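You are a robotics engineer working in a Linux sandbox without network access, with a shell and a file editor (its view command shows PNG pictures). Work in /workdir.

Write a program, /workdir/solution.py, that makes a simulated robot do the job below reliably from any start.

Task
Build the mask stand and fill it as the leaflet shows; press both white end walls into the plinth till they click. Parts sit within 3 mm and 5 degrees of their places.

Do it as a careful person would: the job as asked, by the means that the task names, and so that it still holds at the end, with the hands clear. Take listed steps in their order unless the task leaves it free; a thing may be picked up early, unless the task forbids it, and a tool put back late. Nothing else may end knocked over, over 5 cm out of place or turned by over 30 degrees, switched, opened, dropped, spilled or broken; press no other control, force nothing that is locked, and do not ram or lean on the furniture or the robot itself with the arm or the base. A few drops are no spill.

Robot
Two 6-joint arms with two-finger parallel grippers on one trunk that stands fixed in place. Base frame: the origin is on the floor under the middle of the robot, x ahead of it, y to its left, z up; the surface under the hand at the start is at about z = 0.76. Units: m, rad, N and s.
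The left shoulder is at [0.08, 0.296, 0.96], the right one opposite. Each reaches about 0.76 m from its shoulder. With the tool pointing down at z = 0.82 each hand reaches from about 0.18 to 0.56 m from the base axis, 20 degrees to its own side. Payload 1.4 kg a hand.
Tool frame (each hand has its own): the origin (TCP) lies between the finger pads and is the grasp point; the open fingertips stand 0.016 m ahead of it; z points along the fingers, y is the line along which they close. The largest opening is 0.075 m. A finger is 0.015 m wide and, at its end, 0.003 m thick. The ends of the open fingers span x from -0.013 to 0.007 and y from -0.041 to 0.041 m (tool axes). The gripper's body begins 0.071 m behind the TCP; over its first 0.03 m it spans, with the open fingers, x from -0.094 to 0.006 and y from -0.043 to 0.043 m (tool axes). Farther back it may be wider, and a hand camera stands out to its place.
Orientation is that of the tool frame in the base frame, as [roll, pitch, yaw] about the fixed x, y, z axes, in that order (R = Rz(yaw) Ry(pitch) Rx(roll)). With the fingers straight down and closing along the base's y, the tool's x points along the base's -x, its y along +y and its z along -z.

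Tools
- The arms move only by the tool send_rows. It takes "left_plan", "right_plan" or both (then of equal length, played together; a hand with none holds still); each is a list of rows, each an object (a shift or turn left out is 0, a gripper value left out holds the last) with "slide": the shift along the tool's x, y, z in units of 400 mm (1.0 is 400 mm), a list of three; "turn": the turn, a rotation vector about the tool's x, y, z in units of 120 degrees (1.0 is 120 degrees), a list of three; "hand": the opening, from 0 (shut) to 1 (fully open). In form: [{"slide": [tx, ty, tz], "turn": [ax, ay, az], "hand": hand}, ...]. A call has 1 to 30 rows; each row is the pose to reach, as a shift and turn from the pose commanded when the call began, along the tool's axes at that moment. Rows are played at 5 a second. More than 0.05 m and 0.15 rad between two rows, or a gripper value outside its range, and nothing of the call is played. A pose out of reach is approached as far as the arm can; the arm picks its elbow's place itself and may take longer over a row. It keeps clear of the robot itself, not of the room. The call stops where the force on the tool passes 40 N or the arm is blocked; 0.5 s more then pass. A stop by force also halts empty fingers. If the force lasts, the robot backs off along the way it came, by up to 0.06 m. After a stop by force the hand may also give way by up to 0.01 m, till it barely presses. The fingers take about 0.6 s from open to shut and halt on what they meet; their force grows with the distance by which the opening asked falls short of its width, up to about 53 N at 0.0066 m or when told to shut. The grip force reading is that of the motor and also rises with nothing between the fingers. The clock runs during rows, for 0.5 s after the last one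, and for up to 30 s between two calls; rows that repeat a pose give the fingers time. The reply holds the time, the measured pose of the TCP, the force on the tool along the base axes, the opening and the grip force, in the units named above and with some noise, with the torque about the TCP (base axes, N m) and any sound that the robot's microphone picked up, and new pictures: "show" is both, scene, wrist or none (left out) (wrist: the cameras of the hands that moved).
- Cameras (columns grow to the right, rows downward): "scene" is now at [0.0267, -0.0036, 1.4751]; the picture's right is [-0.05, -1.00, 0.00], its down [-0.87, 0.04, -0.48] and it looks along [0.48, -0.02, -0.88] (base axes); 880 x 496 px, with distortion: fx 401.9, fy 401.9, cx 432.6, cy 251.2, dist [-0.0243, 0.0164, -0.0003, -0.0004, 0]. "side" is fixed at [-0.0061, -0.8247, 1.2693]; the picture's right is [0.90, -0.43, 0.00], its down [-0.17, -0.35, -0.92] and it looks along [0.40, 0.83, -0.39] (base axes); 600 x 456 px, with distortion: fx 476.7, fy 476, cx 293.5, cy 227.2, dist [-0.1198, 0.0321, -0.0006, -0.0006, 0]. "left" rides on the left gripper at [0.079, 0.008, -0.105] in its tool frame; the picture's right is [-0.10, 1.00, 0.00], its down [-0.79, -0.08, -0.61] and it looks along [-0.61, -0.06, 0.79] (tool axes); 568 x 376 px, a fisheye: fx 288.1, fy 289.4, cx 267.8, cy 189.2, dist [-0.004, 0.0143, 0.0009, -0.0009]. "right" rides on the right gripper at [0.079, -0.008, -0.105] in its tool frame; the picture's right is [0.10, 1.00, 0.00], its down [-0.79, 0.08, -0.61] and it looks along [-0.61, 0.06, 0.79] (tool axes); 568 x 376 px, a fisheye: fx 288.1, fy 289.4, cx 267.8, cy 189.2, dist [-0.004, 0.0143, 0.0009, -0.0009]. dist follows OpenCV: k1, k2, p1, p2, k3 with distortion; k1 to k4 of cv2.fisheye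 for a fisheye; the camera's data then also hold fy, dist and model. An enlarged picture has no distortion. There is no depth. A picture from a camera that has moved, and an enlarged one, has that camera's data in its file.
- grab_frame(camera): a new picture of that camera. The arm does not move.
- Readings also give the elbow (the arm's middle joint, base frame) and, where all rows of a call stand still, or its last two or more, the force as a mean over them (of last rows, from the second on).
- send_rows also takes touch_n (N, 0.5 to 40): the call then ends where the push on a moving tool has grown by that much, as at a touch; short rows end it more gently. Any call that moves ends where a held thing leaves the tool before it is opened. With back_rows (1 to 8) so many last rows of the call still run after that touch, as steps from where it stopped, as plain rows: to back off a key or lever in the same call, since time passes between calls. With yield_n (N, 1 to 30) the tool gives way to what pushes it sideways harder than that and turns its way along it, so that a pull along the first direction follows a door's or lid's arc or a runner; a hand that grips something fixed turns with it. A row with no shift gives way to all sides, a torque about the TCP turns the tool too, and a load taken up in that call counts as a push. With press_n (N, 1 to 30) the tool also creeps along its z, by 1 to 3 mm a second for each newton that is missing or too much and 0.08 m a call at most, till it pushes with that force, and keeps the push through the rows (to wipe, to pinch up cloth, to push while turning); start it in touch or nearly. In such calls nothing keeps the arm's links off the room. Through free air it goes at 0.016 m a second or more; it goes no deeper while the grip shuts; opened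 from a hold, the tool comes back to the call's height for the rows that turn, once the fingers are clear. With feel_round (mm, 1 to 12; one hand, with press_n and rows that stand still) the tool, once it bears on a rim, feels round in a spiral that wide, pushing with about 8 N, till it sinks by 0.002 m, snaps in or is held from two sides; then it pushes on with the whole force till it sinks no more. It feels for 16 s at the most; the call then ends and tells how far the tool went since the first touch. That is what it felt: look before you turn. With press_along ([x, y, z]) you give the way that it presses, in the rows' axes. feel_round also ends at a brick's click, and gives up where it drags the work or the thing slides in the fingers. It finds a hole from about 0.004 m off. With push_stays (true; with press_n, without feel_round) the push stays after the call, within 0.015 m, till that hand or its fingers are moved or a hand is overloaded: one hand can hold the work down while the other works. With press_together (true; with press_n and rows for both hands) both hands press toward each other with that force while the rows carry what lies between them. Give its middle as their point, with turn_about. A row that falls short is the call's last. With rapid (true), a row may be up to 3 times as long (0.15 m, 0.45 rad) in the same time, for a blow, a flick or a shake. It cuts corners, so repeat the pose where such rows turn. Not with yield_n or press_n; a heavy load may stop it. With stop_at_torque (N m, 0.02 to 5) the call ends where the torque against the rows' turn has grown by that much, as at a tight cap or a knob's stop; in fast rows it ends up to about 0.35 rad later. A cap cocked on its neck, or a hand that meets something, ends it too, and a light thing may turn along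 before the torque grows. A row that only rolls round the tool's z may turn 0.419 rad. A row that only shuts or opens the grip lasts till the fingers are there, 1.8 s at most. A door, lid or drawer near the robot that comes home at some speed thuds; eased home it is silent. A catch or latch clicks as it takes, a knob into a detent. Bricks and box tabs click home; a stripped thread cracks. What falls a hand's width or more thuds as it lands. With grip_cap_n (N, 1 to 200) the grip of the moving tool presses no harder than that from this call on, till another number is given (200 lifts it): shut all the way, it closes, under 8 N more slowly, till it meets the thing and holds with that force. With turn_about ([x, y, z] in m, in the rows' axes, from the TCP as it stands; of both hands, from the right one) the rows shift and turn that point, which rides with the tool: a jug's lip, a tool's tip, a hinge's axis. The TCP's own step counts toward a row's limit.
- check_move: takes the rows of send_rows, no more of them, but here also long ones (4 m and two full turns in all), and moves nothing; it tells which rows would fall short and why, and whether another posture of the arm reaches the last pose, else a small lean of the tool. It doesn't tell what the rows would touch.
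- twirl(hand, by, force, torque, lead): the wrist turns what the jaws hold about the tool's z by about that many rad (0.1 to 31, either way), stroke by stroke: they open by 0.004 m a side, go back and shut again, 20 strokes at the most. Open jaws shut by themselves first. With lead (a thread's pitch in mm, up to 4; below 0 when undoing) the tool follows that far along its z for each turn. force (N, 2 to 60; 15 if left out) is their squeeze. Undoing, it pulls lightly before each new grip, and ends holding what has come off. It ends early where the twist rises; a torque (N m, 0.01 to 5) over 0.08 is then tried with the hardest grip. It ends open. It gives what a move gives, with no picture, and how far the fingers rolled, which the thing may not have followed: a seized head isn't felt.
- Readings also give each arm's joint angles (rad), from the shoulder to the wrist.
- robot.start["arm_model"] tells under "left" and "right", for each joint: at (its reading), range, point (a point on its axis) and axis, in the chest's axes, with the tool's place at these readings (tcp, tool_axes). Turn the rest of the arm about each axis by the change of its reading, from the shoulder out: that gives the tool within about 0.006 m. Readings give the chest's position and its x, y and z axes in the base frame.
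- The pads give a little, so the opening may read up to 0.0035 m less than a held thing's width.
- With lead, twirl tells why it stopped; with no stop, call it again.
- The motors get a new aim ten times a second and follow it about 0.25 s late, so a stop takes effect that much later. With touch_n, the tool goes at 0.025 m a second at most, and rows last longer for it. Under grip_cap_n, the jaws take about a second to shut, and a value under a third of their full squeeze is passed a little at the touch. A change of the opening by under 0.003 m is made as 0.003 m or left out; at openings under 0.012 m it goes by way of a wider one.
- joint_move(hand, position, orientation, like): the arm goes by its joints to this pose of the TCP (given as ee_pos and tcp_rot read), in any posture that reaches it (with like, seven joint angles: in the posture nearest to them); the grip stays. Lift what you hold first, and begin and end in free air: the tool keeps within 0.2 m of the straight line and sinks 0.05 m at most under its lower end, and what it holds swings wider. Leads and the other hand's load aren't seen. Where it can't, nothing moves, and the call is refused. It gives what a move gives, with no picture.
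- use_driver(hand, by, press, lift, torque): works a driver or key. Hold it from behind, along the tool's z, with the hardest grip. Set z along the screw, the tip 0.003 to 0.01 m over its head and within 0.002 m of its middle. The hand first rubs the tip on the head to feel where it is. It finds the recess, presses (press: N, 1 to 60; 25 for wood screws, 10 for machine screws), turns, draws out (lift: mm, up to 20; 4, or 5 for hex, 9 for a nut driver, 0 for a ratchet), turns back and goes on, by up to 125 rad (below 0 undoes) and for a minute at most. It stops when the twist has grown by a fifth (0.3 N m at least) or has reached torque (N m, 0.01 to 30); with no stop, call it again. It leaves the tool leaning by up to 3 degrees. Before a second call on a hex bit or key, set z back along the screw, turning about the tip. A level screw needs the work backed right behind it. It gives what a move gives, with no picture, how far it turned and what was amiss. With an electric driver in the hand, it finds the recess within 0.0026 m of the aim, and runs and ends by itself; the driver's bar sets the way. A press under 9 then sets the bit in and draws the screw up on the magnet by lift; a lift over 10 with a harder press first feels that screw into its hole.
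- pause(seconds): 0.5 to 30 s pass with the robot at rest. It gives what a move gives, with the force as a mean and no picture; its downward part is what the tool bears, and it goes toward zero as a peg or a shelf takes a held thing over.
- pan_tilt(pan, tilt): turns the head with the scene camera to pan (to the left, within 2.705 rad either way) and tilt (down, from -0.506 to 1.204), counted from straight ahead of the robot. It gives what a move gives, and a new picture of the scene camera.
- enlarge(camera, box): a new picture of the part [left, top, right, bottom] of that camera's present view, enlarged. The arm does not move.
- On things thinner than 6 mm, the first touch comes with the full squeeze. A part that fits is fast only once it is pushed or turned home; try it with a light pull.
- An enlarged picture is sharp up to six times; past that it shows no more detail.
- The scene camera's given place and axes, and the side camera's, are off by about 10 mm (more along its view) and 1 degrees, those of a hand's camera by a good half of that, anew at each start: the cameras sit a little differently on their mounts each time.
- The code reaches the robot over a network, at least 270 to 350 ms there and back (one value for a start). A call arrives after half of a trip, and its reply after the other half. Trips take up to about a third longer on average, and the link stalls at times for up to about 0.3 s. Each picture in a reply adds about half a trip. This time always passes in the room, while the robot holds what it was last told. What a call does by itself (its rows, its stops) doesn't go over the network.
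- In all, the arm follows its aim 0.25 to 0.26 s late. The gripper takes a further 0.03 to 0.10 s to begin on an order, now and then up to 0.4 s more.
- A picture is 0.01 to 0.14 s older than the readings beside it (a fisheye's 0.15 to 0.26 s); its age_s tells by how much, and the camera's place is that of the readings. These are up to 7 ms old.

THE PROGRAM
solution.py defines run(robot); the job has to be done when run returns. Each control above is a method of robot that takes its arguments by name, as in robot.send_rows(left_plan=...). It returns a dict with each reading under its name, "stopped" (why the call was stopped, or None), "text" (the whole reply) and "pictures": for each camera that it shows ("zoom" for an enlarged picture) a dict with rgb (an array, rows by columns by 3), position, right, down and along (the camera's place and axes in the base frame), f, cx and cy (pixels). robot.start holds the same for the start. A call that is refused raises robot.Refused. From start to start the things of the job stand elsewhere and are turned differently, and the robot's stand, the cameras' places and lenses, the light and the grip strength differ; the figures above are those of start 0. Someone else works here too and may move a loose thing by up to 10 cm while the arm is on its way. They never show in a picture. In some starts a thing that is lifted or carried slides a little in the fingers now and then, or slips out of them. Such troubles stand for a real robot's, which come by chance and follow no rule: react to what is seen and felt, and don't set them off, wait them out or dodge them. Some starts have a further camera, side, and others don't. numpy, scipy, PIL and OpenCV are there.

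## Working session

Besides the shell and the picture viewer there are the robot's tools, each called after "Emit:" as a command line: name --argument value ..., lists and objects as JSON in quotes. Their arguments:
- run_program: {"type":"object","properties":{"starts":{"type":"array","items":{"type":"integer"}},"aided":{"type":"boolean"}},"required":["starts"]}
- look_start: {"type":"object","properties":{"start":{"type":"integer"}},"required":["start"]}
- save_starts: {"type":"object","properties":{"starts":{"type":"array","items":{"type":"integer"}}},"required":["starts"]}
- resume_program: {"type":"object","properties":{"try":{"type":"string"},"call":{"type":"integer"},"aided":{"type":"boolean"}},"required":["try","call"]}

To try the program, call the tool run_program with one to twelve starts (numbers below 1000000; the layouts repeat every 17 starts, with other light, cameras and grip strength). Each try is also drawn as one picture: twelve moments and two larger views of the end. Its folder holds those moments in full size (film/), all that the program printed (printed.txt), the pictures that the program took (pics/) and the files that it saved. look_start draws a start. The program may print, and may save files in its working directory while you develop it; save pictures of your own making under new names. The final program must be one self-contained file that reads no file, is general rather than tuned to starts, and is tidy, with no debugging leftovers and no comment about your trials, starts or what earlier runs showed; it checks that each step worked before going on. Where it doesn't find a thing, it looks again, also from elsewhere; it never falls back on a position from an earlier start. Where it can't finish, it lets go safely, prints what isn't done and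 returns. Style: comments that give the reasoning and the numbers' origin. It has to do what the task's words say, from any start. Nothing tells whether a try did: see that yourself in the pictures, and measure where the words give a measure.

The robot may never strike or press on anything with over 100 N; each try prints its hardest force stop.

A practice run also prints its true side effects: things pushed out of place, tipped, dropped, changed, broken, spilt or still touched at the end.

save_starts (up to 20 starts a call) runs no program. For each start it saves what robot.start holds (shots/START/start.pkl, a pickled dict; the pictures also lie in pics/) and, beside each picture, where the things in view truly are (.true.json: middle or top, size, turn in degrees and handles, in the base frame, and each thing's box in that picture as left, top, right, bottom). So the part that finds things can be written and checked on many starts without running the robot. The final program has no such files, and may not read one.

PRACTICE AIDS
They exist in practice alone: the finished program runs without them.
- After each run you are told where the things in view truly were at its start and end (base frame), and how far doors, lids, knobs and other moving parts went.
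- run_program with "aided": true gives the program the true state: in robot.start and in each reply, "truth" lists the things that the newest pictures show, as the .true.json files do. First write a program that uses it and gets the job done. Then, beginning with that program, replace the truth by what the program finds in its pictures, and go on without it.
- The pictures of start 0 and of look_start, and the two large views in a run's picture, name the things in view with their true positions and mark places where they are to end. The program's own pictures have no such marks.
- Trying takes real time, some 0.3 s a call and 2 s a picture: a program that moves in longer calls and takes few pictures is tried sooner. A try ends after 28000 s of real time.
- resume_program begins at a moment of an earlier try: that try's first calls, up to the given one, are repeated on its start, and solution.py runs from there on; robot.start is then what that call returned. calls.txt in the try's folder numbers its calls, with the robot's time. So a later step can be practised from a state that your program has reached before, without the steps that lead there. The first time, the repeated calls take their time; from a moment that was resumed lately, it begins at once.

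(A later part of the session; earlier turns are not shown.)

```bash
cd /workdir; cat src/10_geometry.py src/30_shapes.py src/35_parts.py src/40_vision.py
```

```text
import re
from collections import Counter, namedtuple
from contextlib import suppress
from functools import cached_property
from itertools import pairwise, product

import cv2
import numpy as np
from scipy.sparse.csgraph import shortest_path
from scipy.spatial.transform import Rotation

# ------------------------------------------------------------------ poses
# A pose is a 4 x 4 matrix. Lengths are in metres; MM and DEG make small
# figures readable.

MM = 0.001
DEG = np.pi / 180
X, Y, Z = np.eye(3)


def turn(vector):
    """The rotation matrix of a rotation vector."""
    return cv2.Rodrigues(np.array(vector, float))[0]


def turn_vector(R):
    return Rotation.from_matrix(R[:3, :3]).as_rotvec()


def pose(R=np.eye(3), p=(0, 0, 0)):
    T = np.eye(4)
    T[:3, :3], T[:3, 3] = R[:3, :3], p
    return T


def at(x=0.0, y=0.0, z=0.0):
    return pose(p=(x, y, z))


def spin(axis, angle):
    return pose(turn(np.asarray(axis) * angle))


def turned_about(point, axis, angle):
    return at(*point) @ spin(axis, angle) @ at(*-point)


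def inverse(T):
    return pose(T[:3, :3].T, -T[:3, :3].T @ T[:3, 3])


def apply(T, points):
    return np.asarray(points) @ T[:3, :3].T + T[:3, 3]


def unit(v):
    return v / (np.linalg.norm(v, axis=-1, keepdims=True) + 1e-12)


def shifted(T, by):
    return pose(T, T[:3, 3] + by)


def nudged(T, step):
    """T shifted by step[:3] and turned about its own origin by step[3:]."""
    return pose(turn(step[3:]) @ T[:3, :3], T[:3, 3] + step[:3])


def gap(A, B):
    """The step that nudges A into B."""
    return np.r_[B[:3, 3] - A[:3, 3], turn_vector(B[:3, :3] @ A[:3, :3].T)]


def apart(A, B):
    """Distance and angle between two poses."""
    step = gap(A, B)
    return np.linalg.norm(step[:3]), np.linalg.norm(step[3:])


def line(A, B, shift, angle):
    """Poses from A (left out) to B, at most this shift and angle apart."""
    far, turned = apart(A, B)
    count = max(1, int(np.ceil(max(far / shift, turned / angle) - 1e-9)))
    step = gap(A, B)
    return [nudged(A, step * k / count) for k in range(1, count + 1)]


def heading(v):
    return np.arctan2(v[1], v[0])


def wrapped(angle):
    return (angle + np.pi) % (2 * np.pi) - np.pi


def angle_about(axis, a, b):
    """The signed angle from a to b (rows of vectors) about an axis."""
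    return np.arctan2(np.sum(np.cross(a, b) * axis, -1), np.sum(a * b, -1))


def rotated(v, axis, angle):
    """Rodrigues' formula for rows of vectors, axes and angles."""
    c, s = np.cos(angle)[..., None], np.sin(angle)[..., None]
    along = np.sum(axis * v, -1, keepdims=True) * axis
    return along + (v - along) * c + np.cross(axis, v) * s


# Fingers straight down, closing along y, the hand's camera toward the robot.
DOWN = pose(np.diag([-1.0, 1.0, -1.0]))
HALF_TURN = spin(Z, np.pi)


# ----------------------------------------------------------------- shapes

def crossed_boxes(boxes, points, eye):
    """The slab test: at which share of the way from each point to the eye
    does the line last leave a box? 0 where it crosses none."""
    with np.errstate(divide="ignore", invalid="ignore"):
        t = (boxes[:, :, None] - points[:, None]) / (eye - points)[:, None]
    enter, leave = t.min(1).max(2), t.max(1).min(2)
    return np.where((enter < leave) & (enter < 1), leave, 0).max(0, initial=0)


class Shape:
    """A solid made of boxes less box-shaped cuts, with points on its edges.

    Boxes are (x0, x1, y0, y1, z0, z1) in millimetres. Edges are rounded with
    the radius given, which moves their place in a picture a little. Prints
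    are straight borders of colour: two ends and the normal of their face.
    """

    SPACING = 1.5 * MM

    def __init__(self, solids, cuts=(), radius=0.5, prints=()):
        self.radius = radius * MM
        every = np.array(list(solids) + list(cuts), float).reshape(-1, 3, 2)
        grid = [np.unique(every[:, a]) for a in range(3)]
        full = np.zeros([len(g) - 1 for g in grid], bool)
        for k, box in enumerate(every):
            cells = [slice(*np.searchsorted(g, b)) for g, b in zip(grid, box)]
            full[tuple(cells)] = k < len(solids)
        grid = [g * MM for g in grid]
        self.low = np.array([g[0] for g in grid])
        self.high = np.array([g[-1] for g in grid])
        self.size = self.high - self.low
        self.middle = (self.high + self.low) / 2
        self.bounds = np.array([self.low, self.high])
        self.boxes = self._merge(full, grid)
        self.hull = self.boxes if len(solids) > 1 else self.bounds  # cuts filled in
        rows = self._sample_edges(full, grid)
        for first, last, normal in np.array(prints, float):
            count = int(np.linalg.norm(last - first) * MM / self.SPACING)
            rows += [np.r_[p * MM, unit(last - first), normal, normal, False]
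                     for p in np.linspace(first, last, count)]
        self.points, self.along, self.face_a, self.face_b, convex = np.split(
            np.array(rows), [3, 6, 9, 12], 1)
        self.convex = convex[:, 0] > 0
        # An evenly spread number for each point, to thin the points out by.
        self.rank = (np.arange(len(rows)) * 0.618034) % 1

    @staticmethod
    def _merge(full, grid):
        """Cover the filled cells with few boxes, for ray tests."""
        boxes, todo = [], full.copy()
        while todo.any():
            low = np.argwhere(todo)[0]
            high = low + 1
            for a in np.argsort(full.shape):
                while high[a] < full.shape[a]:
                    more = high + np.eye(3, dtype=int)[a]
                    if not full[tuple(map(slice, low, more))].all():
                        break
                    high = more
            todo[tuple(map(slice, low, high))] = False
            boxes.append([[g[i] for g, i in zip(grid, end)]
                          for end in (low, high)])
        return np.array(boxes)

    def _sample_edges(self, full, grid):
        """An edge runs where one or three of four cells round it are full."""
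        rows = []
        for a in range(3):
            b, c = (a + 1) % 3, (a + 2) % 3
            cells = np.pad(full.transpose(a, b, c), 1).astype(int)
            for j, k in np.ndindex(len(grid[b]), len(grid[c])):
                round_it = cells[:, j:j + 2, k:k + 2].reshape(-1, 4)
                kind = round_it @ [1, 2, 4, 8]
                ends = np.flatnonzero(np.diff(kind))
                for i, stop in zip(ends, ends[1:]):
                    four = round_it[i + 1]
                    if four.sum() not in (1, 3):
                        continue
                    convex = four.sum() == 1
                    odd = np.argmax(four == convex)
                    sign = -1 if convex else 1
                    sides = (sign * (2 * (odd // 2) - 1) * np.eye(3)[b],
                             sign * (2 * (odd % 2) - 1) * np.eye(3)[c])
                    first = grid[a][i] + self.radius + 0.5 * MM
                    last = grid[a][stop] - self.radius - 0.5 * MM
                    count = max(1, int((last - first) / self.SPACING))
                    for t in (np.arange(count) + 0.5) / count:
                        p = np.zeros(3)
                        p[[a, b, c]] = (first + t * (last - first),
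                                        grid[b][j], grid[c][k])
                        rows.append(np.r_[p, np.eye(3)[a], *sides, convex])
        return rows

    def outline(self, eye):
        """Where the rounded edges appear from an eye in the shape's frame,
        which of them face it, and which of those bound the silhouette."""
        ray = unit(eye - self.points)
        a = np.sum(ray * self.face_a, 1)
        b = np.sum(ray * self.face_b, 1)
        out = unit(self.face_a + self.face_b)
        # A face seen almost edge-on is too thin to show both of its edges.
        rim = self.convex & (np.minimum(a, b) < 0.02)
        facing = np.where(self.convex, np.maximum(a, b) > 0.02,
                          np.minimum(a, b) > 0.1)
        if self.radius >= 2 * MM:  # so round an edge is sharp only in outline
            facing &= rim | ~self.convex
        across = unit(np.cross(ray, self.along))
        across *= np.sign(np.sum(across * out, 1))[:, None]
        bulge = np.where(rim[:, None], across, out) - self.face_a - self.face_b
        points = self.points + self.radius * self.convex[:, None] * bulge
        return points, out, facing, rim

    def hides(self, points, eye):
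        """Whether the solid lies between an eye and each of the points."""
        return crossed_boxes(self.boxes, points[None], eye[None, None]) > 0

    def distance(self, points):
        """Distance of points from the solid; below 0 inside one of its boxes."""
        d = np.maximum(self.boxes[:, 0, None] - points,
                       points - self.boxes[:, 1, None])
        outside = np.linalg.norm(np.maximum(d, 0), axis=2)
        return (outside + np.minimum(d.max(2), 0)).min(0)


class Wire(Shape):
    """Lines (in millimetres) that show from wherever the camera is."""

    def __init__(self, lines):
        rows = [np.r_[p, unit(b - a)] for points in np.array(lines) * MM
                for a, b in zip(points, points[1:])
                for p in np.linspace(a, b, 12)[1:-1]]
        self.points, self.along = np.split(np.array(rows), 2, 1)
        self.rank = np.zeros(len(rows))

    def outline(self, eye):
        every = np.ones(len(self.points), bool)
        return self.points, 0 * self.points, every, every


def block(thick, long, z0, z1, x=0.0, y=0.0):
    return (x - thick / 2, x + thick / 2, y - long / 2, y + long / 2, z0, z1)


def bundle_shape(long, high):
    """A bundle has a 32 mm paper band round its middle, and white hems that
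    take up 7.5 % of its faces along the top and the foot."""
    prints = []
    for side in (-1, 1):
        prints.append([(-13, 16 * side, high), (13, 16 * side, high), Z])
        for x in (-16, 16):
            prints.append([(x, 16 * side, 4), (x, 16 * side, high - 4), X * x / 16])
            prints += [[(x, 18 * side, z), (x, (long / 2 - 4) * side, z), X * x / 16]
                       for z in (0.075 * high, 0.925 * high)]
    return Shape([block(32, long, 0, high)], radius=2, prints=prints)


# The parts, measured by fitting these models to close-ups. Each stands on its
# origin, with its thickness along x and its length along y.
SLOT_Y, SLOT_FLOOR, PLINTH_TOP = 98, 8, 22
GROOVE_X = 47
PLINTH = Shape([block(128, 232, 0, PLINTH_TOP)],
               [block(113, 15, SLOT_FLOOR, PLINTH_TOP, y=y)
                for y in (-SLOT_Y, SLOT_Y)])
WALL = Shape([block(14, 112, 0, 130)],
             [block(4, 5.2, 14, 130, x, y)
              for x in (-5, 5) for y in (-GROOVE_X, 0, GROOVE_X)]
             + [block(14, 13.2, 120, 130)])
RAIL = Shape([block(12, 236, 0, 44)],
             [block(12, 15.2, 0, 11, y=y) for y in (-SLOT_Y, SLOT_Y)])
PANELS = {colour: Shape([block(4, 189, 0, high)])
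          for colour, high in (("blue", 70), ("orange", 58), ("green", 46))}
BUNDLES = {"blue": bundle_shape(175, 92), "yellow": bundle_shape(150, 85)}
# The parts board has its origin in the middle of its top. Its wooden blocks
# are the panels' rack and the holders for the walls and the rail.
BOARD_THICK = 10.5
BOARD = Shape([block(310, 680, -BOARD_THICK, 0)])
BLOCKS = Shape(
    [(x0, x1, y - 8, y + 8, 0, 16) for y in (175, 300)
     for x0, x1 in ((-134, -117.5), (-112.5, -62.5), (-57.5, -7.5), (-2.5, 14))]
    + [(-75, -45, y0, y1, 0, 16) for y0, y1 in ((-182.5, -166.5), (-267.5, -197.5))]
    + [block(14, 16, 0, 16, x, y) for x in (88.5, 115.5) for y in (-160, -260)],
    radius=1)
TABLE_Z, TABLE_EDGE = 0.76, 0.15
BOARD_Z = TABLE_Z + BOARD_THICK * MM
# The outline of the fully open fingers, as the hand's own camera shows it.
FINGERS = Wire([[(x, side * (37.5 + y), z) for x, y, z in points]
                for side in (-1, 1) for points in (
                    ((7, 1.8, 15.2), (7, 6.4, -11.3), (6, 19, -41)),
                    ((6.1, -0.7, 16.2), (-3.8, -0.9, 15.8), (-13, -0.6, 6.8)))])
# The leaflet leans back by 27 degrees on an easel; its origin is at its foot.
LEAFLET = Shape([(0, 3, -210, 210, 0, 297)])
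LEAFLET_LEAN = 27 * DEG


# ----------------------------------------------------- fitting to pictures

class Body:
    """A thing or a camera with a pose T in the room. It may ride on another."""

    landmark = True  # whether a camera may take its bearings from it

    def __init__(self, name, shape=None, T=None):
        self.name, self.shape = name, shape
        self.carrier, self.local = None, T

    @property
    def T(self):
        if self.carrier is None or self.local is None:
            return self.local
        return None if self.carrier.T is None else self.carrier.T @ self.local

    @T.setter
    def T(self, T):
        alone = self.carrier is None or T is None
        self.local = T if alone else inverse(self.carrier.T) @ T

    def ride_on(self, carrier):
        T, self.carrier = self.T, carrier
        self.T = T

    def mover(self, free):
        """The free body that this one moves with, if any."""
        return self if self in free else self.carrier if self.carrier in free else None


def set_poses(bodies, poses):
    """Carriers first, so that their riders end up where they are told."""
    for body, T in sorted(zip(bodies, poses), key=lambda pair: bool(pair[0].carrier)):
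        body.T = T


def camera_pose(picture):
    axes = np.stack([picture[k] for k in ("right", "down", "along")], 1)
    return pose(Rotation.from_matrix(axes).as_matrix(), picture["position"])


class View:
    """An enlarged (so undistorted) picture and the camera that took it."""

    def __init__(self, picture, camera):
        self.camera = camera
        self.f = picture["f"]
        # cx and cy count from the picture's corner, arrays from pixel centres.
        self.centre = np.array([picture["cx"], picture["cy"]]) - 0.5
        self.rgb = np.asarray(picture["rgb"], np.float32)
        self.size = np.array(self.rgb.shape[1::-1])
        smooth = cv2.GaussianBlur(self.rgb, (0, 0), 1.0)
        self.slopes = [cv2.Sobel(smooth, -1, *d, scale=1 / 8)
                       for d in ((1, 0), (0, 1))]
        # Most of a picture is plain, so the median slope is its grain.
        self.grain = np.median(np.linalg.norm(self.slopes[0], axis=2)) + 0.1
        self.blockers = None  # Boxes of the robot's parts that are in the way

    def project(self, points):
        local = apply(inverse(self.camera.T), points)
        depth = np.maximum(local[..., 2:], 1e-3)
        return self.f * local[..., :2] / depth + self.centre, local[..., 2]

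    def holds(self, pixels, border=3):
        return ((pixels > border) & (pixels < self.size - 1 - border)).all(-1)

    def hidden(self, points, solids):
        eye = self.camera.T[:3, 3]
        hidden = np.zeros(len(points), bool)
        if self.blockers:
            hidden = self.blockers.crossed(points, eye) > 0
        for shape, T in solids:
            back = inverse(T)
            hidden[~hidden] = shape.hides(apply(back, points[~hidden]),
                                          apply(back, eye))
        return hidden


def read_pixels(image, pixels):
    grid = np.asarray(pixels, np.float32)
    flat = grid.reshape(-1, 2)
    spare = -len(flat) % 256  # remap takes maps under 32768 rows only
    flat = np.pad(flat, ((0, spare), (0, 0))).reshape(-1, 256, 2)
    got = cv2.remap(image, flat, None, cv2.INTER_LINEAR,
                    borderMode=cv2.BORDER_REPLICATE)
    got = got.reshape(flat.shape[0] * 256, -1)[:grid.size // 2]
    return got.reshape(grid.shape[:-1] + image.shape[2:])


class Marks:
    """The points of one body's edges that one view should show."""

    PITCH = 6  # pixels between the points used

    def __init__(self, view, body, solids):
        self.view, self.body = view, body
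        shape, T = body.shape, body.T
        eye = apply(inverse(T), view.camera.T[:3, 3])
        local, out, facing, rim = shape.outline(eye)
        points = apply(T, local)
        pixels, depth = view.project(points)
        run = view.project(apply(T, local + shape.along * shape.SPACING))[0]
        run -= pixels
        keep = (facing & (depth > 0.03) & view.holds(pixels)
                & (shape.rank < np.linalg.norm(run, axis=1) / self.PITCH))
        lifted = apply(T, shape.points[keep] + out[keep] * 0.2 * MM)
        keep[keep] = ~view.hidden(lifted, solids)
        self.index, self.rim = np.flatnonzero(keep), rim[keep]
        self.points, self.pixels = points[keep], pixels[keep]
        self.normals = unit(run[keep])[:, ::-1] * [1, -1]
        # Pixels that each point moves across its edge for a metre's shift.
        off = (self.pixels - view.centre) / view.f
        slope = np.c_[self.normals, -np.sum(self.normals * off, 1)]
        self.gain = slope @ view.camera.T[:3, :3].T * view.f / depth[keep, None]

    def __len__(self):
        return len(self.points)

    def jacobian(self, free):
        J = np.zeros((len(self), 6 * len(free)))
        for body, sign in ((self.body.mover(free), 1), (self.view.camera, -1)):
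            if body in free:
                k = 6 * free.index(body)
                arm = self.points - body.T[:3, 3]
                J[:, k:k + 6] += sign * np.c_[self.gain, np.cross(arm, self.gain)]
        return J

    def edges(self, reach, most=8):
        """Offsets and strengths (0 to 1) of the picture's edges that run
        past each point, within so many pixels."""
        steps = np.arange(-reach - 1, reach + 2)
        n = self.normals[:, None]
        across = np.zeros((len(self), len(steps), 3), np.float32)
        along = across.copy()
        for side in (-2, 0, 2):
            where = (self.pixels[:, None] + n * steps[:, None]
                     + side * n[..., ::-1] * [1, -1])
            gx, gy = (read_pixels(s, where) for s in self.view.slopes)
            across += (gx * n[..., :1] + gy * n[..., 1:]) / 3
            along += (gx * n[..., 1:] - gy * n[..., :1]) / 3
        size = np.linalg.norm(across, axis=2)
        before, here, after = size[:, :-2], size[:, 1:-1], size[:, 2:]
        clear = (here - 2 * np.linalg.norm(along, axis=2)[:, 1:-1]
                 - 1.2 * self.view.grain)
        clear = np.maximum(clear, 0) * (here >= before) * (here > after)
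        strength = clear / (clear + 2.0)
        curve = np.minimum(before - 2 * here + after, -1e-6)
        offset = steps[1:-1] + np.clip((before - after) / (2 * curve), -1, 1)
        best = np.argsort(-strength, 1)[:, :most]
        pad = ((0, 0), (0, most - best.shape[1]))
        return (np.pad(np.take_along_axis(offset, best, 1), pad),
                np.pad(np.take_along_axis(strength, best, 1), pad))


class Prior:
    """A body is expected at a pose, in the room or relative to an anchor,
    give or take so many millimetres and degrees. These are counted along and
    about its own axes, or those of a frame that rides with it."""

    def __init__(self, body, T, mm, deg, anchor=None, about=at()):
        self.body, self.T, self.anchor, self.about = body, T, anchor, about
        self.spread = np.r_[np.ones(3) * mm * MM, np.ones(3) * deg * DEG]

    def rows(self, free):
        wanted = (self.T if self.anchor is None else self.anchor.T @ self.T) @ self.about
        scale = np.kron(np.eye(2), wanted[:3, :3].T) / self.spread[:, None]
        J = np.zeros((6, 6 * len(free)))
        for body, sign in ((self.body, 1), (self.anchor, -1)):
            if body in free:
                k = 6 * free.index(body)
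                lever = np.eye(6)
                lever[:3, 3:] = np.cross(wanted[:3, 3] - body.T[:3, 3], np.eye(3))
                J[:, k:k + 6] += sign * scale @ lever
        return J, scale @ gap(wanted, self.body.T @ self.about)


EDGE_NOISE = 1.0  # pixels; neighbouring points err alike, so it is generous
STRAY = 0.25      # an edge this weak and right on the spot counts for half


def match(offsets, strengths, moved, blur):
    """For each point, where its edge lies and how sure that is."""
    near = strengths * np.exp(-0.5 * ((offsets - moved[..., None]) / blur) ** 2)
    total = near.sum(-1) + 1e-9
    return (near * offsets).sum(-1) / total, total / (total + STRAY)


def fit_once(marks, free, priors, reach, tries, rng):
    """One linearised fit. Edges are matched softly, first widely and then
    narrowly, from several guesses at once; the best match is taken."""
    J = np.vstack([m.jacobian(free) for m in marks])
    P, miss = (np.concatenate(a) for a in zip(*(p.rows(free) for p in priors)))
    held, pull = P.T @ P, -P.T @ miss
    loose = np.linalg.inv(held)
    if reach is None:
        wander = np.sqrt(np.sum(J @ loose * J, 1))
        reach = int(np.clip(2.5 * np.percentile(wander, 80), 4, 60))
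    offsets, strengths = (np.vstack(a) for a in
                          zip(*(m.edges(reach) for m in marks)))
    steps = rng.multivariate_normal(loose @ pull, loose, tries,
                                    method="cholesky")
    steps[0] = 0
    first = reach / (3 if tries == 1 else 5)
    for blur in np.geomspace(max(first, 1.2), 0.8, 10):
        aim, sure = match(offsets, strengths, steps @ J.T, blur)
        weight = sure / max(EDGE_NOISE, blur) ** 2
        H = (J.T * weight[:, None]) @ J + held
        steps = np.linalg.solve(H, ((weight * aim) @ J + pull)[..., None])[..., 0]
    sure = match(offsets, strengths, steps @ J.T, 1.0)[1]
    cost = np.sum((steps @ P.T + miss) ** 2, 1)
    best = np.argmax(sure.sum(1) - 1.5 * cost)
    set_poses(free, [nudged(body.T, step)
                     for body, step in zip(free, steps[best].reshape(-1, 6))])
    return np.split(sure[best], np.cumsum([len(m) for m in marks])[:-1]), H[best]


class Fit:
    """Moves the free bodies till the edges of the seen ones match the views.
    All of the solids can hide edges."""

    def __init__(self, views, seen, solids, free, priors, tries=24):
        rng = np.random.default_rng(0)
        self.marks, self.sure, self.free, self.H = [], [], free, None
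        rounds = [(None, tries), (6, 1), (3, 1)] if tries else [(4, 1), (3, 1)]
        for reach, count in rounds:
            placed = [(b.shape, b.T) for b in solids]
            marks = [Marks(v, b, placed) for v in views for b in seen
                     if b.mover(free) or v.camera in free and b.landmark]
            self.marks = [m for m in marks if len(m)]
            if not self.marks:
                self.sure = []
                return
            self.sure, self.H = fit_once(self.marks, free, priors, reach,
                                         count, rng)

    def support(self, body=None):
        """How many points should show, and which share found their edge."""
        sure = [s for m, s in zip(self.marks, self.sure) if body in (None, m.body)]
        found = np.concatenate(sure + [[]]) > 0.4
        return len(found), found.sum() / max(len(found), 1)

    def even_support(self):
        """The share found, where the edges along a part's length count as much
        as those along its height. A slide shows in only one of the two kinds."""
        found = np.concatenate(self.sure + [[]]) > 0.4
        ways = np.vstack([abs(m.body.shape.along[m.index]) for m in self.marks] + [X])[:-1]
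        return np.mean([(found[kind].sum() + 2) / (kind.sum() + 3)
                        for kind in (ways[:, 1:] < 0.5).T])
```

```bash
cd /workdir; cat src/50_clearance.py src/55_search.py src/60_arm.py
```

```text
# -------------------------------------------------------------- clearance

def corners_of(boxes):
    return np.array(boxes, float).reshape(-1, 3, 2).transpose(0, 2, 1) * MM


# The hand in its tool frame (mm), taken from pictures of it: the carriage and
# the motor, and the camera with its strut.
HAND_BODY = corners_of([(-94, 6, -45, 45, -92, -71), (-76, -12, -32, 32, -195, -92)])
HAND_CAMERA = corners_of([(-12, 75, -11, 11, -129, -116), (68, 104, -22, 22, -132, -97)])
# The table; and the robot's mast, trunk, crossbeam and arm bases, as far as
# its own guard keeps the hands away from them.
FIXTURES = corners_of([(TABLE_EDGE / MM, 1500, -1500, 1500, 700, TABLE_Z / MM),
                       (-60, 90, -70, 70, 0, 1600), (-60, 120, -130, 130, 0, 1000),
                       (-60, 100, -300, 300, 0, 900),
                       (0, 125, 265, 335, 0, 1000), (0, 125, -335, -265, 0, 1000)])


def finger_boxes(opening):
    """The two wedge-shaped fingers, in steps."""
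    half = opening / 2 / MM
    steps = ((8, 16, -9, 3.5), (0, 8, -14, 5), (-12, 0, -20, 7), (-26, -12, -28, 13),
             (-41, -26, -42, 20), (-56, -41, -65, 25), (-71, -56, -90, 28))
    return corners_of([(x0, 7, *sorted((s * half, s * (half + thick))), z0, z1)
                       for s in (-1, 1) for z0, z1, x0, thick in steps])


def hand_boxes(opening):
    return np.vstack([finger_boxes(opening), HAND_BODY, HAND_CAMERA])


class Boxes:
    """Oriented boxes: for each of several moments, the same set of them."""

    def __init__(self, middles, axes, halves):
        self.middles, self.axes = middles, axes
        self.halves = np.broadcast_to(halves, middles.shape)

    @classmethod
    def riding(cls, poses, corners):
        """Boxes (low and high corner) that ride with each of the poses."""
        T = np.asarray(poses).reshape(-1, 4, 4)
        corners = np.asarray(corners).reshape(-1, 2, 3)
        middles = corners.mean(1) @ T[:, :3, :3].transpose(0, 2, 1)
        axes = np.repeat(T[:, None, :3, :3], len(corners), 1)
        return cls(middles + T[:, None, :3, 3], axes,
                   (corners[:, 1] - corners[:, 0]) / 2)

    @classmethod
    def join(cls, sets):
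        return cls(*(np.concatenate([getattr(s, name) for s in sets], 1)
                     for name in ("middles", "axes", "halves")))

    def clearance(self, fixed, enough=0.04):
        """For each moment, the least gap to a fixed set of boxes, by the
        separating-axis test. Gaps over `enough` aren't told apart."""
        least = np.full(len(self.middles), enough)
        between = fixed.middles[0] - self.middles[:, :, None]
        local = np.einsum("nabi,bij->nabj", between, fixed.axes[0])
        rough = (np.linalg.norm(np.maximum(abs(local) - fixed.halves[0], 0), axis=3)
                 - np.linalg.norm(self.halves, axis=2)[..., None])
        n, a, b = np.nonzero(rough < enough)
        A = self.axes[n, a].transpose(0, 2, 1)
        B = fixed.axes[0, b].transpose(0, 2, 1)
        crossed = np.cross(A[:, :, None], B[:, None]).reshape(-1, 9, 3)
        ways = unit(np.concatenate([A, B, crossed], 1))
        gaps = abs(ways @ between[n, a, b, :, None])
        for axes, halves in ((A, self.halves[n, a]), (B, fixed.halves[0, b])):
            gaps -= abs(ways @ axes.transpose(0, 2, 1)) @ halves[..., None]
        gaps[np.linalg.norm(ways, axis=2) < 0.5] = -1
        np.minimum.at(least, n, gaps.max((1, 2), initial=-1))
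        return least

    def crossed(self, points, eye):
        """As crossed_boxes, for the boxes of the first moment."""
        local = np.einsum("bpi,bij->bpj", np.vstack([eye, points])
                          - self.middles[0, :, None], self.axes[0])
        ends = np.stack([-self.halves[0], self.halves[0]], 1)
        return crossed_boxes(ends, local[:, 1:], local[:, :1])


# --------------------------------------------------------------- searching

# Colours are log(red / green), log(blue / green) and log(green) of a lit face,
# less those of the grey board; that takes out the camera's cast and exposure.
# Each thing has one for its broad faces and one for the rest.
WHITE = [(0.01, -0.02, 0.6)] * 2
TINTS = {"board": [(0, 0, 0)] * 2, "plinth": [(0.19, -0.38, 0.35)] * 2,
         "blue panel": [(-0.05, 0.42, -0.45)] * 2,
         "orange panel": [(0.49, -0.41, 0)] * 2,
         "green panel": [(-0.42, -0.22, 0.1)] * 2,
         "blue bundle": [(-0.16, 0.06, 0.5), (-0.03, -0.02, 0.5)],
         "yellow bundle": [(0.08, -0.48, 0.5), (0.03, -0.16, 0.55)]}


class Search:
    """Finds one thing anywhere in a view. Random resting poses are scored by
    the edges and colours that they explain and the known things don't, and
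    the best are varied till they are close enough for a Fit."""

    BINS = 8  # directions of edges

    def __init__(self, view, thing, known, board):
        self.view, self.thing, self.shape = view, thing, thing.shape
        self.board = board.T
        self.eye = view.camera.T[:3, 3]
        self.pixel = (TABLE_Z - self.eye[2]) / self.rays([view.size / 2])[0, 2] / view.f
        # The scene camera's error shows the more, the larger the thing is.
        self.blurs = (np.repeat([7, 5, 3.5, 2.2, 1.4], 2) * MM
                      * max(1, self.shape.size.max() / 0.3))
        self.weigh_colours([t for t in known if t is not board])
        self.weigh_edges(known)
        self.sample_shape()

    def rays(self, pixels):
        flat = (pixels - self.view.centre) / self.view.f
        return np.c_[flat, np.ones(len(flat))] @ self.view.camera.T[:3, :3].T

    def depth_of(self, sets):
        """How far the nearest of some boxes is at each pixel."""
        width, height = self.view.size // 4
        pixels = np.indices((width, height)).T.reshape(-1, 2) * 4 + 1.5
        share = Boxes.join(sets).crossed(self.eye + 2 * self.rays(pixels), self.eye)
        depth = np.where(share > 0, 2 * (1 - share), np.inf).reshape(height, width)
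        return cv2.resize(depth, self.view.size, interpolation=cv2.INTER_NEAREST)

    def hue_fit(self, tint, slack=0.08, burnt=False):
        """Shade and glare wash a hue out, but hardly change it otherwise.
        Channels that are burnt out may be as bright as the tint calls for."""
        strength, way = np.linalg.norm(tint[:2]), unit(np.add(tint[:2], 1e-6))
        off = np.insert(self.colours[..., :2] - tint[:2], 1, 0, axis=2)
        off = np.where(burnt, off.max(2, keepdims=True), off)
        miss = (off[..., ::2] - off[..., 1:2]) @ np.c_[way, way[::-1] * [1, -1]]
        miss /= slack + strength * np.array([0.25, 0.08])
        return np.exp(-0.5 * np.sum(miss ** 2, 2) ** 2)

    def weigh_colours(self, solids):
        rgb = cv2.GaussianBlur(self.view.rgb, (0, 0), 1.2)
        log = np.log(rgb + 4)
        self.colours = (log - log[..., 1:2] * [1, 0, 1])[..., [0, 2, 1]]
        self.depth = self.depth_of([self.view.blockers] + [
            Boxes.riding(t.T, t.shape.hull) for t in solids])
        self.taken = np.isfinite(self.depth)
        grey = (self.hue_fit((0, 0), 0.15) > 0.5) & ~self.taken
        if self.board is None:
            self.colours[..., 2] = 0
        else:
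            on_board = self.depth_of([Boxes.riding(self.board, BOARD.hull)])
            grey &= np.isfinite(on_board)
            self.depth = np.minimum(self.depth, on_board)
        if grey.any():
            self.colours -= np.median(self.colours[grey], 0)
        if self.board is not None:
            self.taken |= (self.hue_fit((0, 0)) > 0.5) & (abs(self.colours[..., 2]) < 0.3)
        self.tints = np.array(TINTS.get(self.thing.name, WHITE))
        burnt = rgb > 240
        if self.thing.name in TINTS:  # what is all burnt out passes only for white
            burnt &= rgb.min(2, keepdims=True) < 230
        self.hues = np.array([self.hue_fit(tint, burnt=burnt) for tint in self.tints])

    def weigh_edges(self, known):
        """For each blur and direction, the log odds that a pixel lies on a
        thing's edge: one is found there 8 times in 10, against the rate at
        which such edges lie about in that part of the picture."""
        gx, gy = self.view.slopes
        level = 8 * (1.2 + self.view.grain)
        found = cv2.Canny(np.int16(8 * gx), np.int16(8 * gy), level, 2 * level,
                          L2gradient=True)
        explained = np.zeros_like(found)
        for thing in known:
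            marks = Marks(self.view, thing, [(t.shape, t.T) for t in known])
            for pixel, run in zip(marks.pixels, marks.normals[:, ::-1] * [5, -5]):
                cv2.line(explained, np.int32(pixel - run), np.int32(pixel + run), 1, 4)
        found[explained > 0] = 0
        doubled = np.arctan2(2 * np.sum(gx * gy, 2), np.sum(gx * gx - gy * gy, 2))
        odds = {blur: [] for blur in self.blurs}
        for k in range(self.BINS):
            along = abs(wrapped(doubled - 2 * np.pi * k / self.BINS)) < 5 / self.BINS
            far = self.pixel * cv2.distanceTransform(
                np.uint8(~along | (found == 0)), cv2.DIST_L2, 3)
            for blur, maps in odds.items():
                hit = np.exp(-0.5 * np.minimum(far / blur, 9) ** 2)
                usual = np.clip(cv2.blur(hit, (61, 61)), 0.15, 0.8)
                maps.append(hit * np.log(0.8 / usual)
                            + (1 - hit) * (1 - explained) * np.log(0.3 / (1.1 - usual)))
        self.edge_odds = {blur: np.float32(maps) for blur, maps in odds.items()}

    def sample_shape(self):
        """About 110 points on the edges and 80 on the faces."""
        shape = self.shape
        self.stride = max(len(shape.rank) * shape.SPACING / 110, 8 * MM)
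        self.edge = np.flatnonzero(shape.convex
                                   & (shape.rank < shape.SPACING / self.stride))
        areas = np.prod(shape.size) / shape.size
        axes = np.repeat([0, 1, 2], np.ceil(80 * areas / areas.sum()).astype(int))
        steps = np.arange(len(axes))
        self.normals = np.eye(3)[axes] * (-1) ** steps[:, None]
        even = np.outer(steps // 2, [0.8192, 0.671, 0.5497]) % 1 - 0.5
        self.spots = shape.size * np.where(self.normals, self.normals / 2, 0.9 * even)
        self.patch = min(2 * areas.sum() / len(axes), 500 * MM ** 2)
        self.kinds = np.minimum(axes, 1)

    def poses(self, guesses):
        """Turns and middles for guesses of x, y, yaw, pitch and roll (about
        the thing's length). Each is let down till it rests."""
        R = Rotation.from_euler("ZXY", guesses[:, 2:]).as_matrix()
        middles = np.c_[guesses[:, :2], np.zeros(len(R))]
        points = self.edge_points(R, middles)
        floor = TABLE_Z
        if self.board is not None:
            local = apply(inverse(self.board), points)
            over = (abs(local[..., :2]) < BOARD.high[:2] - MM).all(2)
            floor = floor + over * BOARD_THICK * MM
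        middles[:, 2] = (floor - points[..., 2]).max(1)
        return R, middles

    def edge_points(self, R, middles):
        local = self.shape.points[self.edge] - self.shape.middle
        return local @ R.transpose(0, 2, 1) + middles[:, None]

    def read(self, points):
        """The pixels of points, exact and whole, and whether they show."""
        pixels, depth = self.view.project(points)
        seen = self.view.holds(pixels)
        col, row = np.moveaxis(np.int32(pixels * seen[..., None] + 0.5), -1, 0)
        return pixels, row, col, seen & (depth < self.depth[row, col] + 4 * MM)

    def score(self, R, middles, blur):
        """The log odds of each pose, where 10 mm of edge or 200 square
        millimetres of face count as one look; and the share of its faces that
        has the right colour."""
        shape, edge, turned = self.shape, self.edge, R.transpose(0, 2, 1)
        toward = unit(((self.eye - middles)[:, None] @ R)[:, 0])
        points = self.edge_points(R, middles)
        pixels, row, col, seen = self.read(points)
        run = self.view.project(points + MM * shape.along[edge] @ turned)[0] - pixels
        way = np.arctan2(run[..., 0], -run[..., 1]) * self.BINS / np.pi
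        odds = self.edge_odds[blur][np.int32(way.round()) % self.BINS, row, col]
        a, b = toward @ shape.face_a[edge].T, toward @ shape.face_b[edge].T
        seen &= np.maximum(a, b) > 0.05
        # An edge between two visible faces of one colour often fails to show.
        odds = np.where(np.minimum(a, b) > 0.05, np.maximum(odds, -0.3), odds)
        length = np.sqrt(1.001 - (toward @ shape.along[edge].T) ** 2) * self.stride
        total = np.sum(odds * seen * length, 1) / (10 * MM)
        total[points[..., 0].min(1) < TABLE_EDGE] = -np.inf
        if self.board is not None:
            # What has its middle beside the board hardly stays clear of the table.
            beside = (abs(apply(inverse(self.board), middles)) > BOARD.high)[:, :2].any(1)
            total -= 15 * (beside & (points[..., 2].min(1) > TABLE_Z + 3 * MM))
        # Wood grain can pass for a part that lies flat, and few of them do.
        total -= 15 * (R[:, 2, 2] < 0.8)
        _, row, col, seen = self.read(self.spots @ turned + middles[:, None])
        # A face that is turned from the ceiling's light is darker.
        dark = self.tints[self.kinds, 2] - self.colours[row, col, 2]
        fit = self.hues[self.kinds, row, col] * (dark > -0.45) * (
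            dark < 1.05 - 0.7 * R[:, 2] @ self.normals.T)
        area = np.maximum(toward @ self.normals.T, 0) * self.patch * seen
        odds = fit * ~self.taken[row, col] - 0.7 * (1 - fit)
        return (total + np.sum(odds * area, 1) / (200 * MM ** 2),
                np.sum(fit * area, 1) / (area.sum(1) + 1e-9))

    def scores(self, guesses, blur):
        return np.concatenate([self.score(*self.poses(some), blur)[0] for some
                               in np.array_split(guesses, len(guesses) // 1000 + 1)])

    def first_guesses(self, rolls, near, rng, count=100000):
        """Put middles where the picture has the thing's colour; if `near`
        is given, no farther than so much from that thing's outline."""
        size = self.shape.size
        width = int(np.median(size) / self.pixel / 2) + 1
        chance = cv2.blur(self.hues[0] * ~self.taken, (width, width)).ravel().clip(1e-4)
        picks = rng.choice(len(chance), count, p=chance / chance.sum())
        rays = self.rays(np.stack(np.divmod(picks, self.view.size[0])[::-1], 1))
        roll = rng.choice(rolls, count)
        drop = BOARD_Z + (size[2] * np.cos(roll) + size[0] * np.sin(roll)) / 2 - self.eye[2]
        middles = self.eye + rays * (drop / np.minimum(rays[:, 2], -0.01))[:, None]
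        keep = (middles[:, 0] > TABLE_EDGE) & (np.linalg.norm(middles[:, :2], axis=1) < 1)
        if near:
            thing, far = near
            beyond = abs(apply(inverse(thing.T), middles)) - thing.shape.high
            keep &= beyond[:, :2].max(1) < far
        yaw = rng.uniform(-np.pi, np.pi, count)
        return np.c_[middles[:, :2], yaw, 0 * yaw, roll][keep][:20000]

    def candidates(self, rolls, near, rng):
        """The few best poses for a thing that rests at one of these rolls.
        With more than one, it may also be propped up askew."""
        rolls, tumbles = np.array(rolls), len(rolls) > 1
        guesses = self.first_guesses(rolls, near, rng)
        if not len(guesses):
            return []
        scores = self.scores(guesses, self.blurs[0])
        for blur, keep in zip(self.blurs, np.geomspace(300, 30, 10).astype(int)):
            kept = guesses[np.argsort(-scores)[:keep]]
            spread = blur * np.array([1.3, 1.3, 2 / self.shape.size[1],
                                      8 * tumbles, 25 * tumbles])
            varied = kept[:, None] + rng.normal(0, spread, (len(kept), 20, 5))
            varied[:, 0] = kept
            # Some are laid flat again, and one has its top and foot swapped.
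            flat = rolls[abs(kept[:, 4:] - rolls).argmin(1), None]
            varied[:, 1:8, 3], varied[:, 1:8, 4] = 0, flat
            varied[:, 8] = np.where(flat > 1, kept * [1, 1, 1, -1, -1]
                                    + [0, 0, np.pi, 0, np.pi], kept)
            tried = self.scores(varied.reshape(-1, 5), blur).reshape(len(kept), -1)
            tried -= 4 * (varied[..., 3] != 0)  # few things rest askew
            guesses, scores = varied[np.arange(len(kept)), tried.argmax(1)], tried.max(1)
        best = []
        for R, middle in zip(*self.poses(guesses[np.argsort(-scores)])):
            T = pose(R, middle) @ at(*-self.shape.middle)
            T = T @ HALF_TURN if T[0, 0] < 0 and T[2, 2] > 0.95 else T
            if not any(alike(T, other) for other in best):
                best.append(T)
        return best[:6]

    def judge(self, T):
        T = T[None] @ at(*self.shape.middle)
        return [value[0] for value in self.score(T[:, :3, :3], T[:, :3, 3], self.blurs[-1])]


def alike(A, B):
    """Whether two poses are nearly the same, one maybe turned end for end."""
    return any((np.array(apart(A, C)) < (20 * MM, 15 * DEG)).all()
               for C in (B, B @ HALF_TURN))


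# ---------------------------------------------------------------- the arms

class Trouble(Exception):
    """A step did not work out."""


class Listener:
    """The robot's controls, with an ear for the walls' catches: each takes
    with a snap and springs with a pop."""

    def __init__(self, robot):
        self.controls, self.start = robot, robot.start
        self.sounds = []  # those since the list was last cleared
        self.latched = 0  # how many catches hold

    def call(self, control, **arguments):
        try:
            reply = getattr(self.controls, control)(**arguments)
        except self.controls.Refused as refusal:
            raise Trouble(f"{control} was refused ({refusal})") from refusal
        for sound in re.findall("snap|pop", " ".join(re.findall("heard: (.*)", reply["text"]))):
            self.sounds.append(sound)
            self.latched = np.clip(self.latched + (1 if sound == "snap" else -1), 0, 2)
        return reply


class Calibration:
    """Where the hand truly is, given its readings.

    The readings err by millimetres and degrees. The hand's camera shows the
    true pose; a shift of the base, offsets of the joints and a shift of the
    tool are fitted to all that it has shown.
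    """

    SPREAD = np.r_[np.array([12, 12, 3]) * MM, np.array([0.3, 0.3, 1]) * DEG,
                   np.array([1, 1, 1, 2, 2, 3]) * DEG,
                   np.ones(3) * 2 * MM, np.ones(3) * 1.5 * DEG]
    NOISE = np.r_[np.ones(3) * 1.5 * MM, np.ones(3) * 0.35 * DEG]

    def __init__(self, chain):
        self.chain = chain
        self.held, self.pull = np.diag(self.SPREAD ** -2), np.zeros(18)
        self.base, self.offsets, self.tool = np.eye(4), np.zeros(6), np.eye(4)

    def hands(self, q):
        return self.base @ self.chain.forward(q + self.offsets) @ self.tool

    def solve(self, hands):
        """As Chain.solve, for true poses of the hand."""
        q, links = self.chain.solve(inverse(self.base) @ hands
                                    @ inverse(self.tool))
        return q - self.offsets, apply(self.base, links)

    def slopes(self, q):
        T = self.chain.forward(q)[0]
        base = np.eye(6)
        base[:3, 3:] = np.cross(T[:3, 3], np.eye(3))
        return np.c_[base, self.chain.jacobian(q), np.kron(np.eye(2), T[:3, :3])]

    def learn(self, q, hand):
        A = self.slopes(q) / self.NOISE[:, None]
        known = np.linalg.solve(self.held, self.pull)
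        miss = gap(self.hands(q)[0], hand) / self.NOISE
        self.held += A.T @ A
        self.pull += A.T @ (miss + A @ known)
        base, self.offsets, tool = np.linalg.solve(self.held, self.pull).reshape(3, 6)
        self.base, self.tool = nudged(np.eye(4), base), nudged(np.eye(4), tool)

    def doubt(self, q):
        """How many millimetres and degrees the estimate may be off."""
        A = self.slopes(q)
        spread = np.sqrt(np.diag(A @ np.linalg.solve(self.held, A.T))
                         + self.NOISE ** 2)
        return spread[:3].max() / MM, spread[3:].max() / DEG


class Arm:
    """One arm, moved by true poses of its hand."""

    # Friction lets each joint rest this far (rad) either side of its aim. A
    # tremor of twice that, fading out, leaves the tool within half a
    # millimetre. Shoulder and elbow swing against each other to keep it small.
    TREMOR = np.array([4.5, 12, -10.5, 13, 9, 8]) * 1e-3
    FADE = np.linspace(2.4, 0.8, 10)
    STIFFNESS = np.array([80.0, 80, 80, 10, 10, 10])  # N m per rad
    WIDEST = 75 * MM

    def __init__(self, robot, side):
        self.robot, self.side = robot, side
        start = robot.start
        chest = pose(np.array(start["chest axes"]).T, start["chest position"])
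        self.chain = Chain(start["arm_model"][side], chest)
        self.calibration = Calibration(self.chain)
        self.note(start)
        self.given_mount = inverse(self.read) @ camera_pose(start["pictures"][side])
        self.mount, self.mount_match = self.given_mount, 0.0
        self.camera = Body(side + " camera")
        self.order = self.read      # the pose last commanded
        self.adrift = True          # ... which is only a guess at times
        self.sag = np.zeros(6)      # aim less reading of the joints, at rest
        self.leftover = np.zeros(6)  # what the calibration misses just here
        self.load = self.grip = None  # the held part, and the hand in its frame
        self.width = 0.0            # of the part, between the fingers
        self.play_room = 0.0        # how far each finger may open from it

    def note(self, reply):
        self.reply = reply
        angles = Rotation.from_euler("xyz", reply[self.side + "_tcp_rot"])
        self.read = pose(angles.as_matrix(), reply[self.side + "_ee_pos"])
        self.q = self.chain.solve(self.read)[0][0]
        self.opening = reply[self.side + "_gripper_width"]

    @property
    def hand(self):
        return nudged(self.calibration.hands(self.q)[0], self.leftover)

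    def holds(self):
        """Whether the fingers stand as far apart as the load is wide there.
        The pads give by up to 3.5 mm."""
        return max(self.width - 5 * MM, 0.4 * MM) < self.opening < self.width + 4 * MM

    def saw_hand_at(self, hand, surely):
        if surely:
            self.calibration.learn(self.q, hand)
        self.leftover = gap(self.calibration.hands(self.q)[0], hand)

    def joints(self, hands):
        return self.calibration.solve(
            np.array([nudged(T, -self.leftover) for T in hands]))[0]

    def spare(self, hands):
        return self.chain.spare(self.calibration.solve(np.asarray(hands))[0])

    def bend(self, force, point):
        """How far each joint, and with them a point that rides with the hand,
        yields to a force on that point. To push with a force, the joints'
        aims have to lead by just as much."""
        q = self.q + self.calibration.offsets
        J, tool = self.chain.jacobian(q), self.calibration.base @ self.chain.forward(q)[0]
        J = J[:3] + np.cross(J[3:].T, point - tool[:3, 3]).T
        turns = force @ J / self.STIFFNESS
        return turns, turns @ J.T

    def boxes(self, hands, opening, as_read=False):
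        """The arm from the middle of its upper link on, at each pose of the
        hand: where it truly is, or else where its readings put it."""
        hands = np.reshape(hands, (-1, 4, 4))
        q, links = self.calibration.solve(hands)
        if as_read:
            hands = self.chain.forward(q)
            links = self.chain.solve(hands)[1]
        elbow, wrist, cross = links.transpose(1, 0, 2)
        hinge = unit(np.cross(Z, cross - self.chain.points[0]))
        # The wrist's link runs 0.0735 m down and 0.04 m back to the crossing;
        # the sideways hinge's motor sticks out 0.1 m ahead of that.
        outward = rotated(unit(wrist - cross), hinge,
                          np.array(90 * DEG + np.arctan2(0.04, 0.0735)))
        links = (((self.chain.shoulder + elbow) / 2, elbow, 0.04),
                 (elbow, wrist, 0.036), (wrist, cross, 0.04),
                 (cross, cross + 0.07 * outward, 0.034))
        sets = [Boxes.riding(hands, hand_boxes(opening))]
        for start, end, half in links:
            along = unit(end - start)
            axes = np.stack([along, hinge, np.cross(along, hinge)], 2)
            halves = np.full(start.shape, half)
            halves[:, 0] = np.linalg.norm(end - start, axis=1) / 2 + 0.8 * half
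            sets.append(Boxes((start + end)[:, None] / 2, axes[:, None],
                              halves[:, None]))
        return Boxes.join(sets)

    def gap_to(self, hands, other, there, opening):
        """The least gap to the other arm with its hand there. The robot's own
        guard goes by the readings, and stops the arms where these boxes
        overlap by about 10 mm; so that gap counts too."""
        return min(self.boxes(hands, opening, as_read).clearance(
            other.boxes(there, opening, as_read)).min() + 0.01 * as_read
            for as_read in (False, True))

    def play(self, aims, opening=None, **options):
        """Send rows of joint aims."""
        low, high = self.chain.limits.T
        orders = []
        for T in self.chain.forward(np.clip(aims, low + 0.004, high - 0.004)):
            orders += line(([self.order] + orders)[-1], T, 0.048, 0.145)
        for first in range(0, len(orders), 30):
            rows = []
            for T in orders[first:first + 30]:
                step = inverse(self.order) @ T
                rows.append({"slide": (step[:3, 3] / 0.4).tolist(),
                             "turn": (turn_vector(step) / (120 * DEG)).tolist()})
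                if opening is not None:
                    rows[-1]["hand"] = float(np.clip(opening / self.WIDEST, 0, 1))
            self.note(self.robot.call("send_rows", **{self.side + "_plan": rows}, **options))
            self.order = T
            if self.load:
                self.load.T = self.hand @ inverse(self.grip)
            if self.reply["stopped"] or "out of reach" in self.reply["text"]:
                self.order, self.adrift = self.read, True
                raise Trouble(f"the {self.side} arm was stopped: "
                              f"{self.reply['stopped'] or 'out of reach'}")

    def regain(self):
        """Make the commanded pose known again, by an order in the base frame.
        That is refused next to the other arm; the guess has to do there."""
        q = np.clip(self.q + self.sag, *(self.chain.limits + [0.02, -0.02]).T)
        T = self.chain.forward(q)[0]
        angles = Rotation.from_matrix(T[:3, :3]).as_euler("xyz")
        with suppress(Trouble):
            self.note(self.robot.call(
                "joint_move", hand=self.side, position=T[:3, 3].tolist(),
                orientation=angles.tolist(), like=np.insert(q, 2, 0).tolist()))
            self.adrift = bool(self.reply["stopped"])
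            self.order = self.read if self.adrift else T

    def follow(self, q, tremor=0.0, free=True, **options):
        """Go through joint angles, trembling on the way if asked, and settle
        at the last. If that is in free air, the sag is noted."""
        sizes = np.r_[np.full(len(q), tremor), self.FADE, 0]
        sizes *= (-1) ** np.arange(len(sizes))[::-1]
        q = np.vstack([q] + [q[-1]] * (len(self.FADE) + 1))
        self.play(q + self.sag + np.outer(sizes, self.TREMOR), **options)
        if free:
            self.sag += 0.45 * np.clip(q[-1] - self.q, -0.02, 0.02)

    def creep(self, q, start=None):
        """Go through joint angles with no tremor, which would shake what the
        hand touches. Instead, each moving joint's aim leads by its friction.
        A hand that is pushing starts from its aim, not from where it is."""
        way = np.vstack([self.q if start is None else start, q, q[-1], q[-1]])
        lead = np.clip((way[3:] - way[:-3]) / 0.004, -1, 1) * abs(self.TREMOR)
        self.play(np.vstack([q + lead, q[-1] + lead[-1]]) + self.sag)

    def glide(self, goal, pace=0.012, **options):
        """Move the hand along a straight line, so many metres to a row."""
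        hands = line(self.hand, goal, pace, pace * 4)
        if self.spare(hands).min() < -0.01:
            raise Trouble(f"the {self.side} arm can't reach that far")
        self.follow(self.joints(hands), **options)

    def set_opening(self, opening, **options):
        aim = self.chain.solve(self.order)[0]
        self.play(np.repeat(aim, 3, 0), opening, **options)
```

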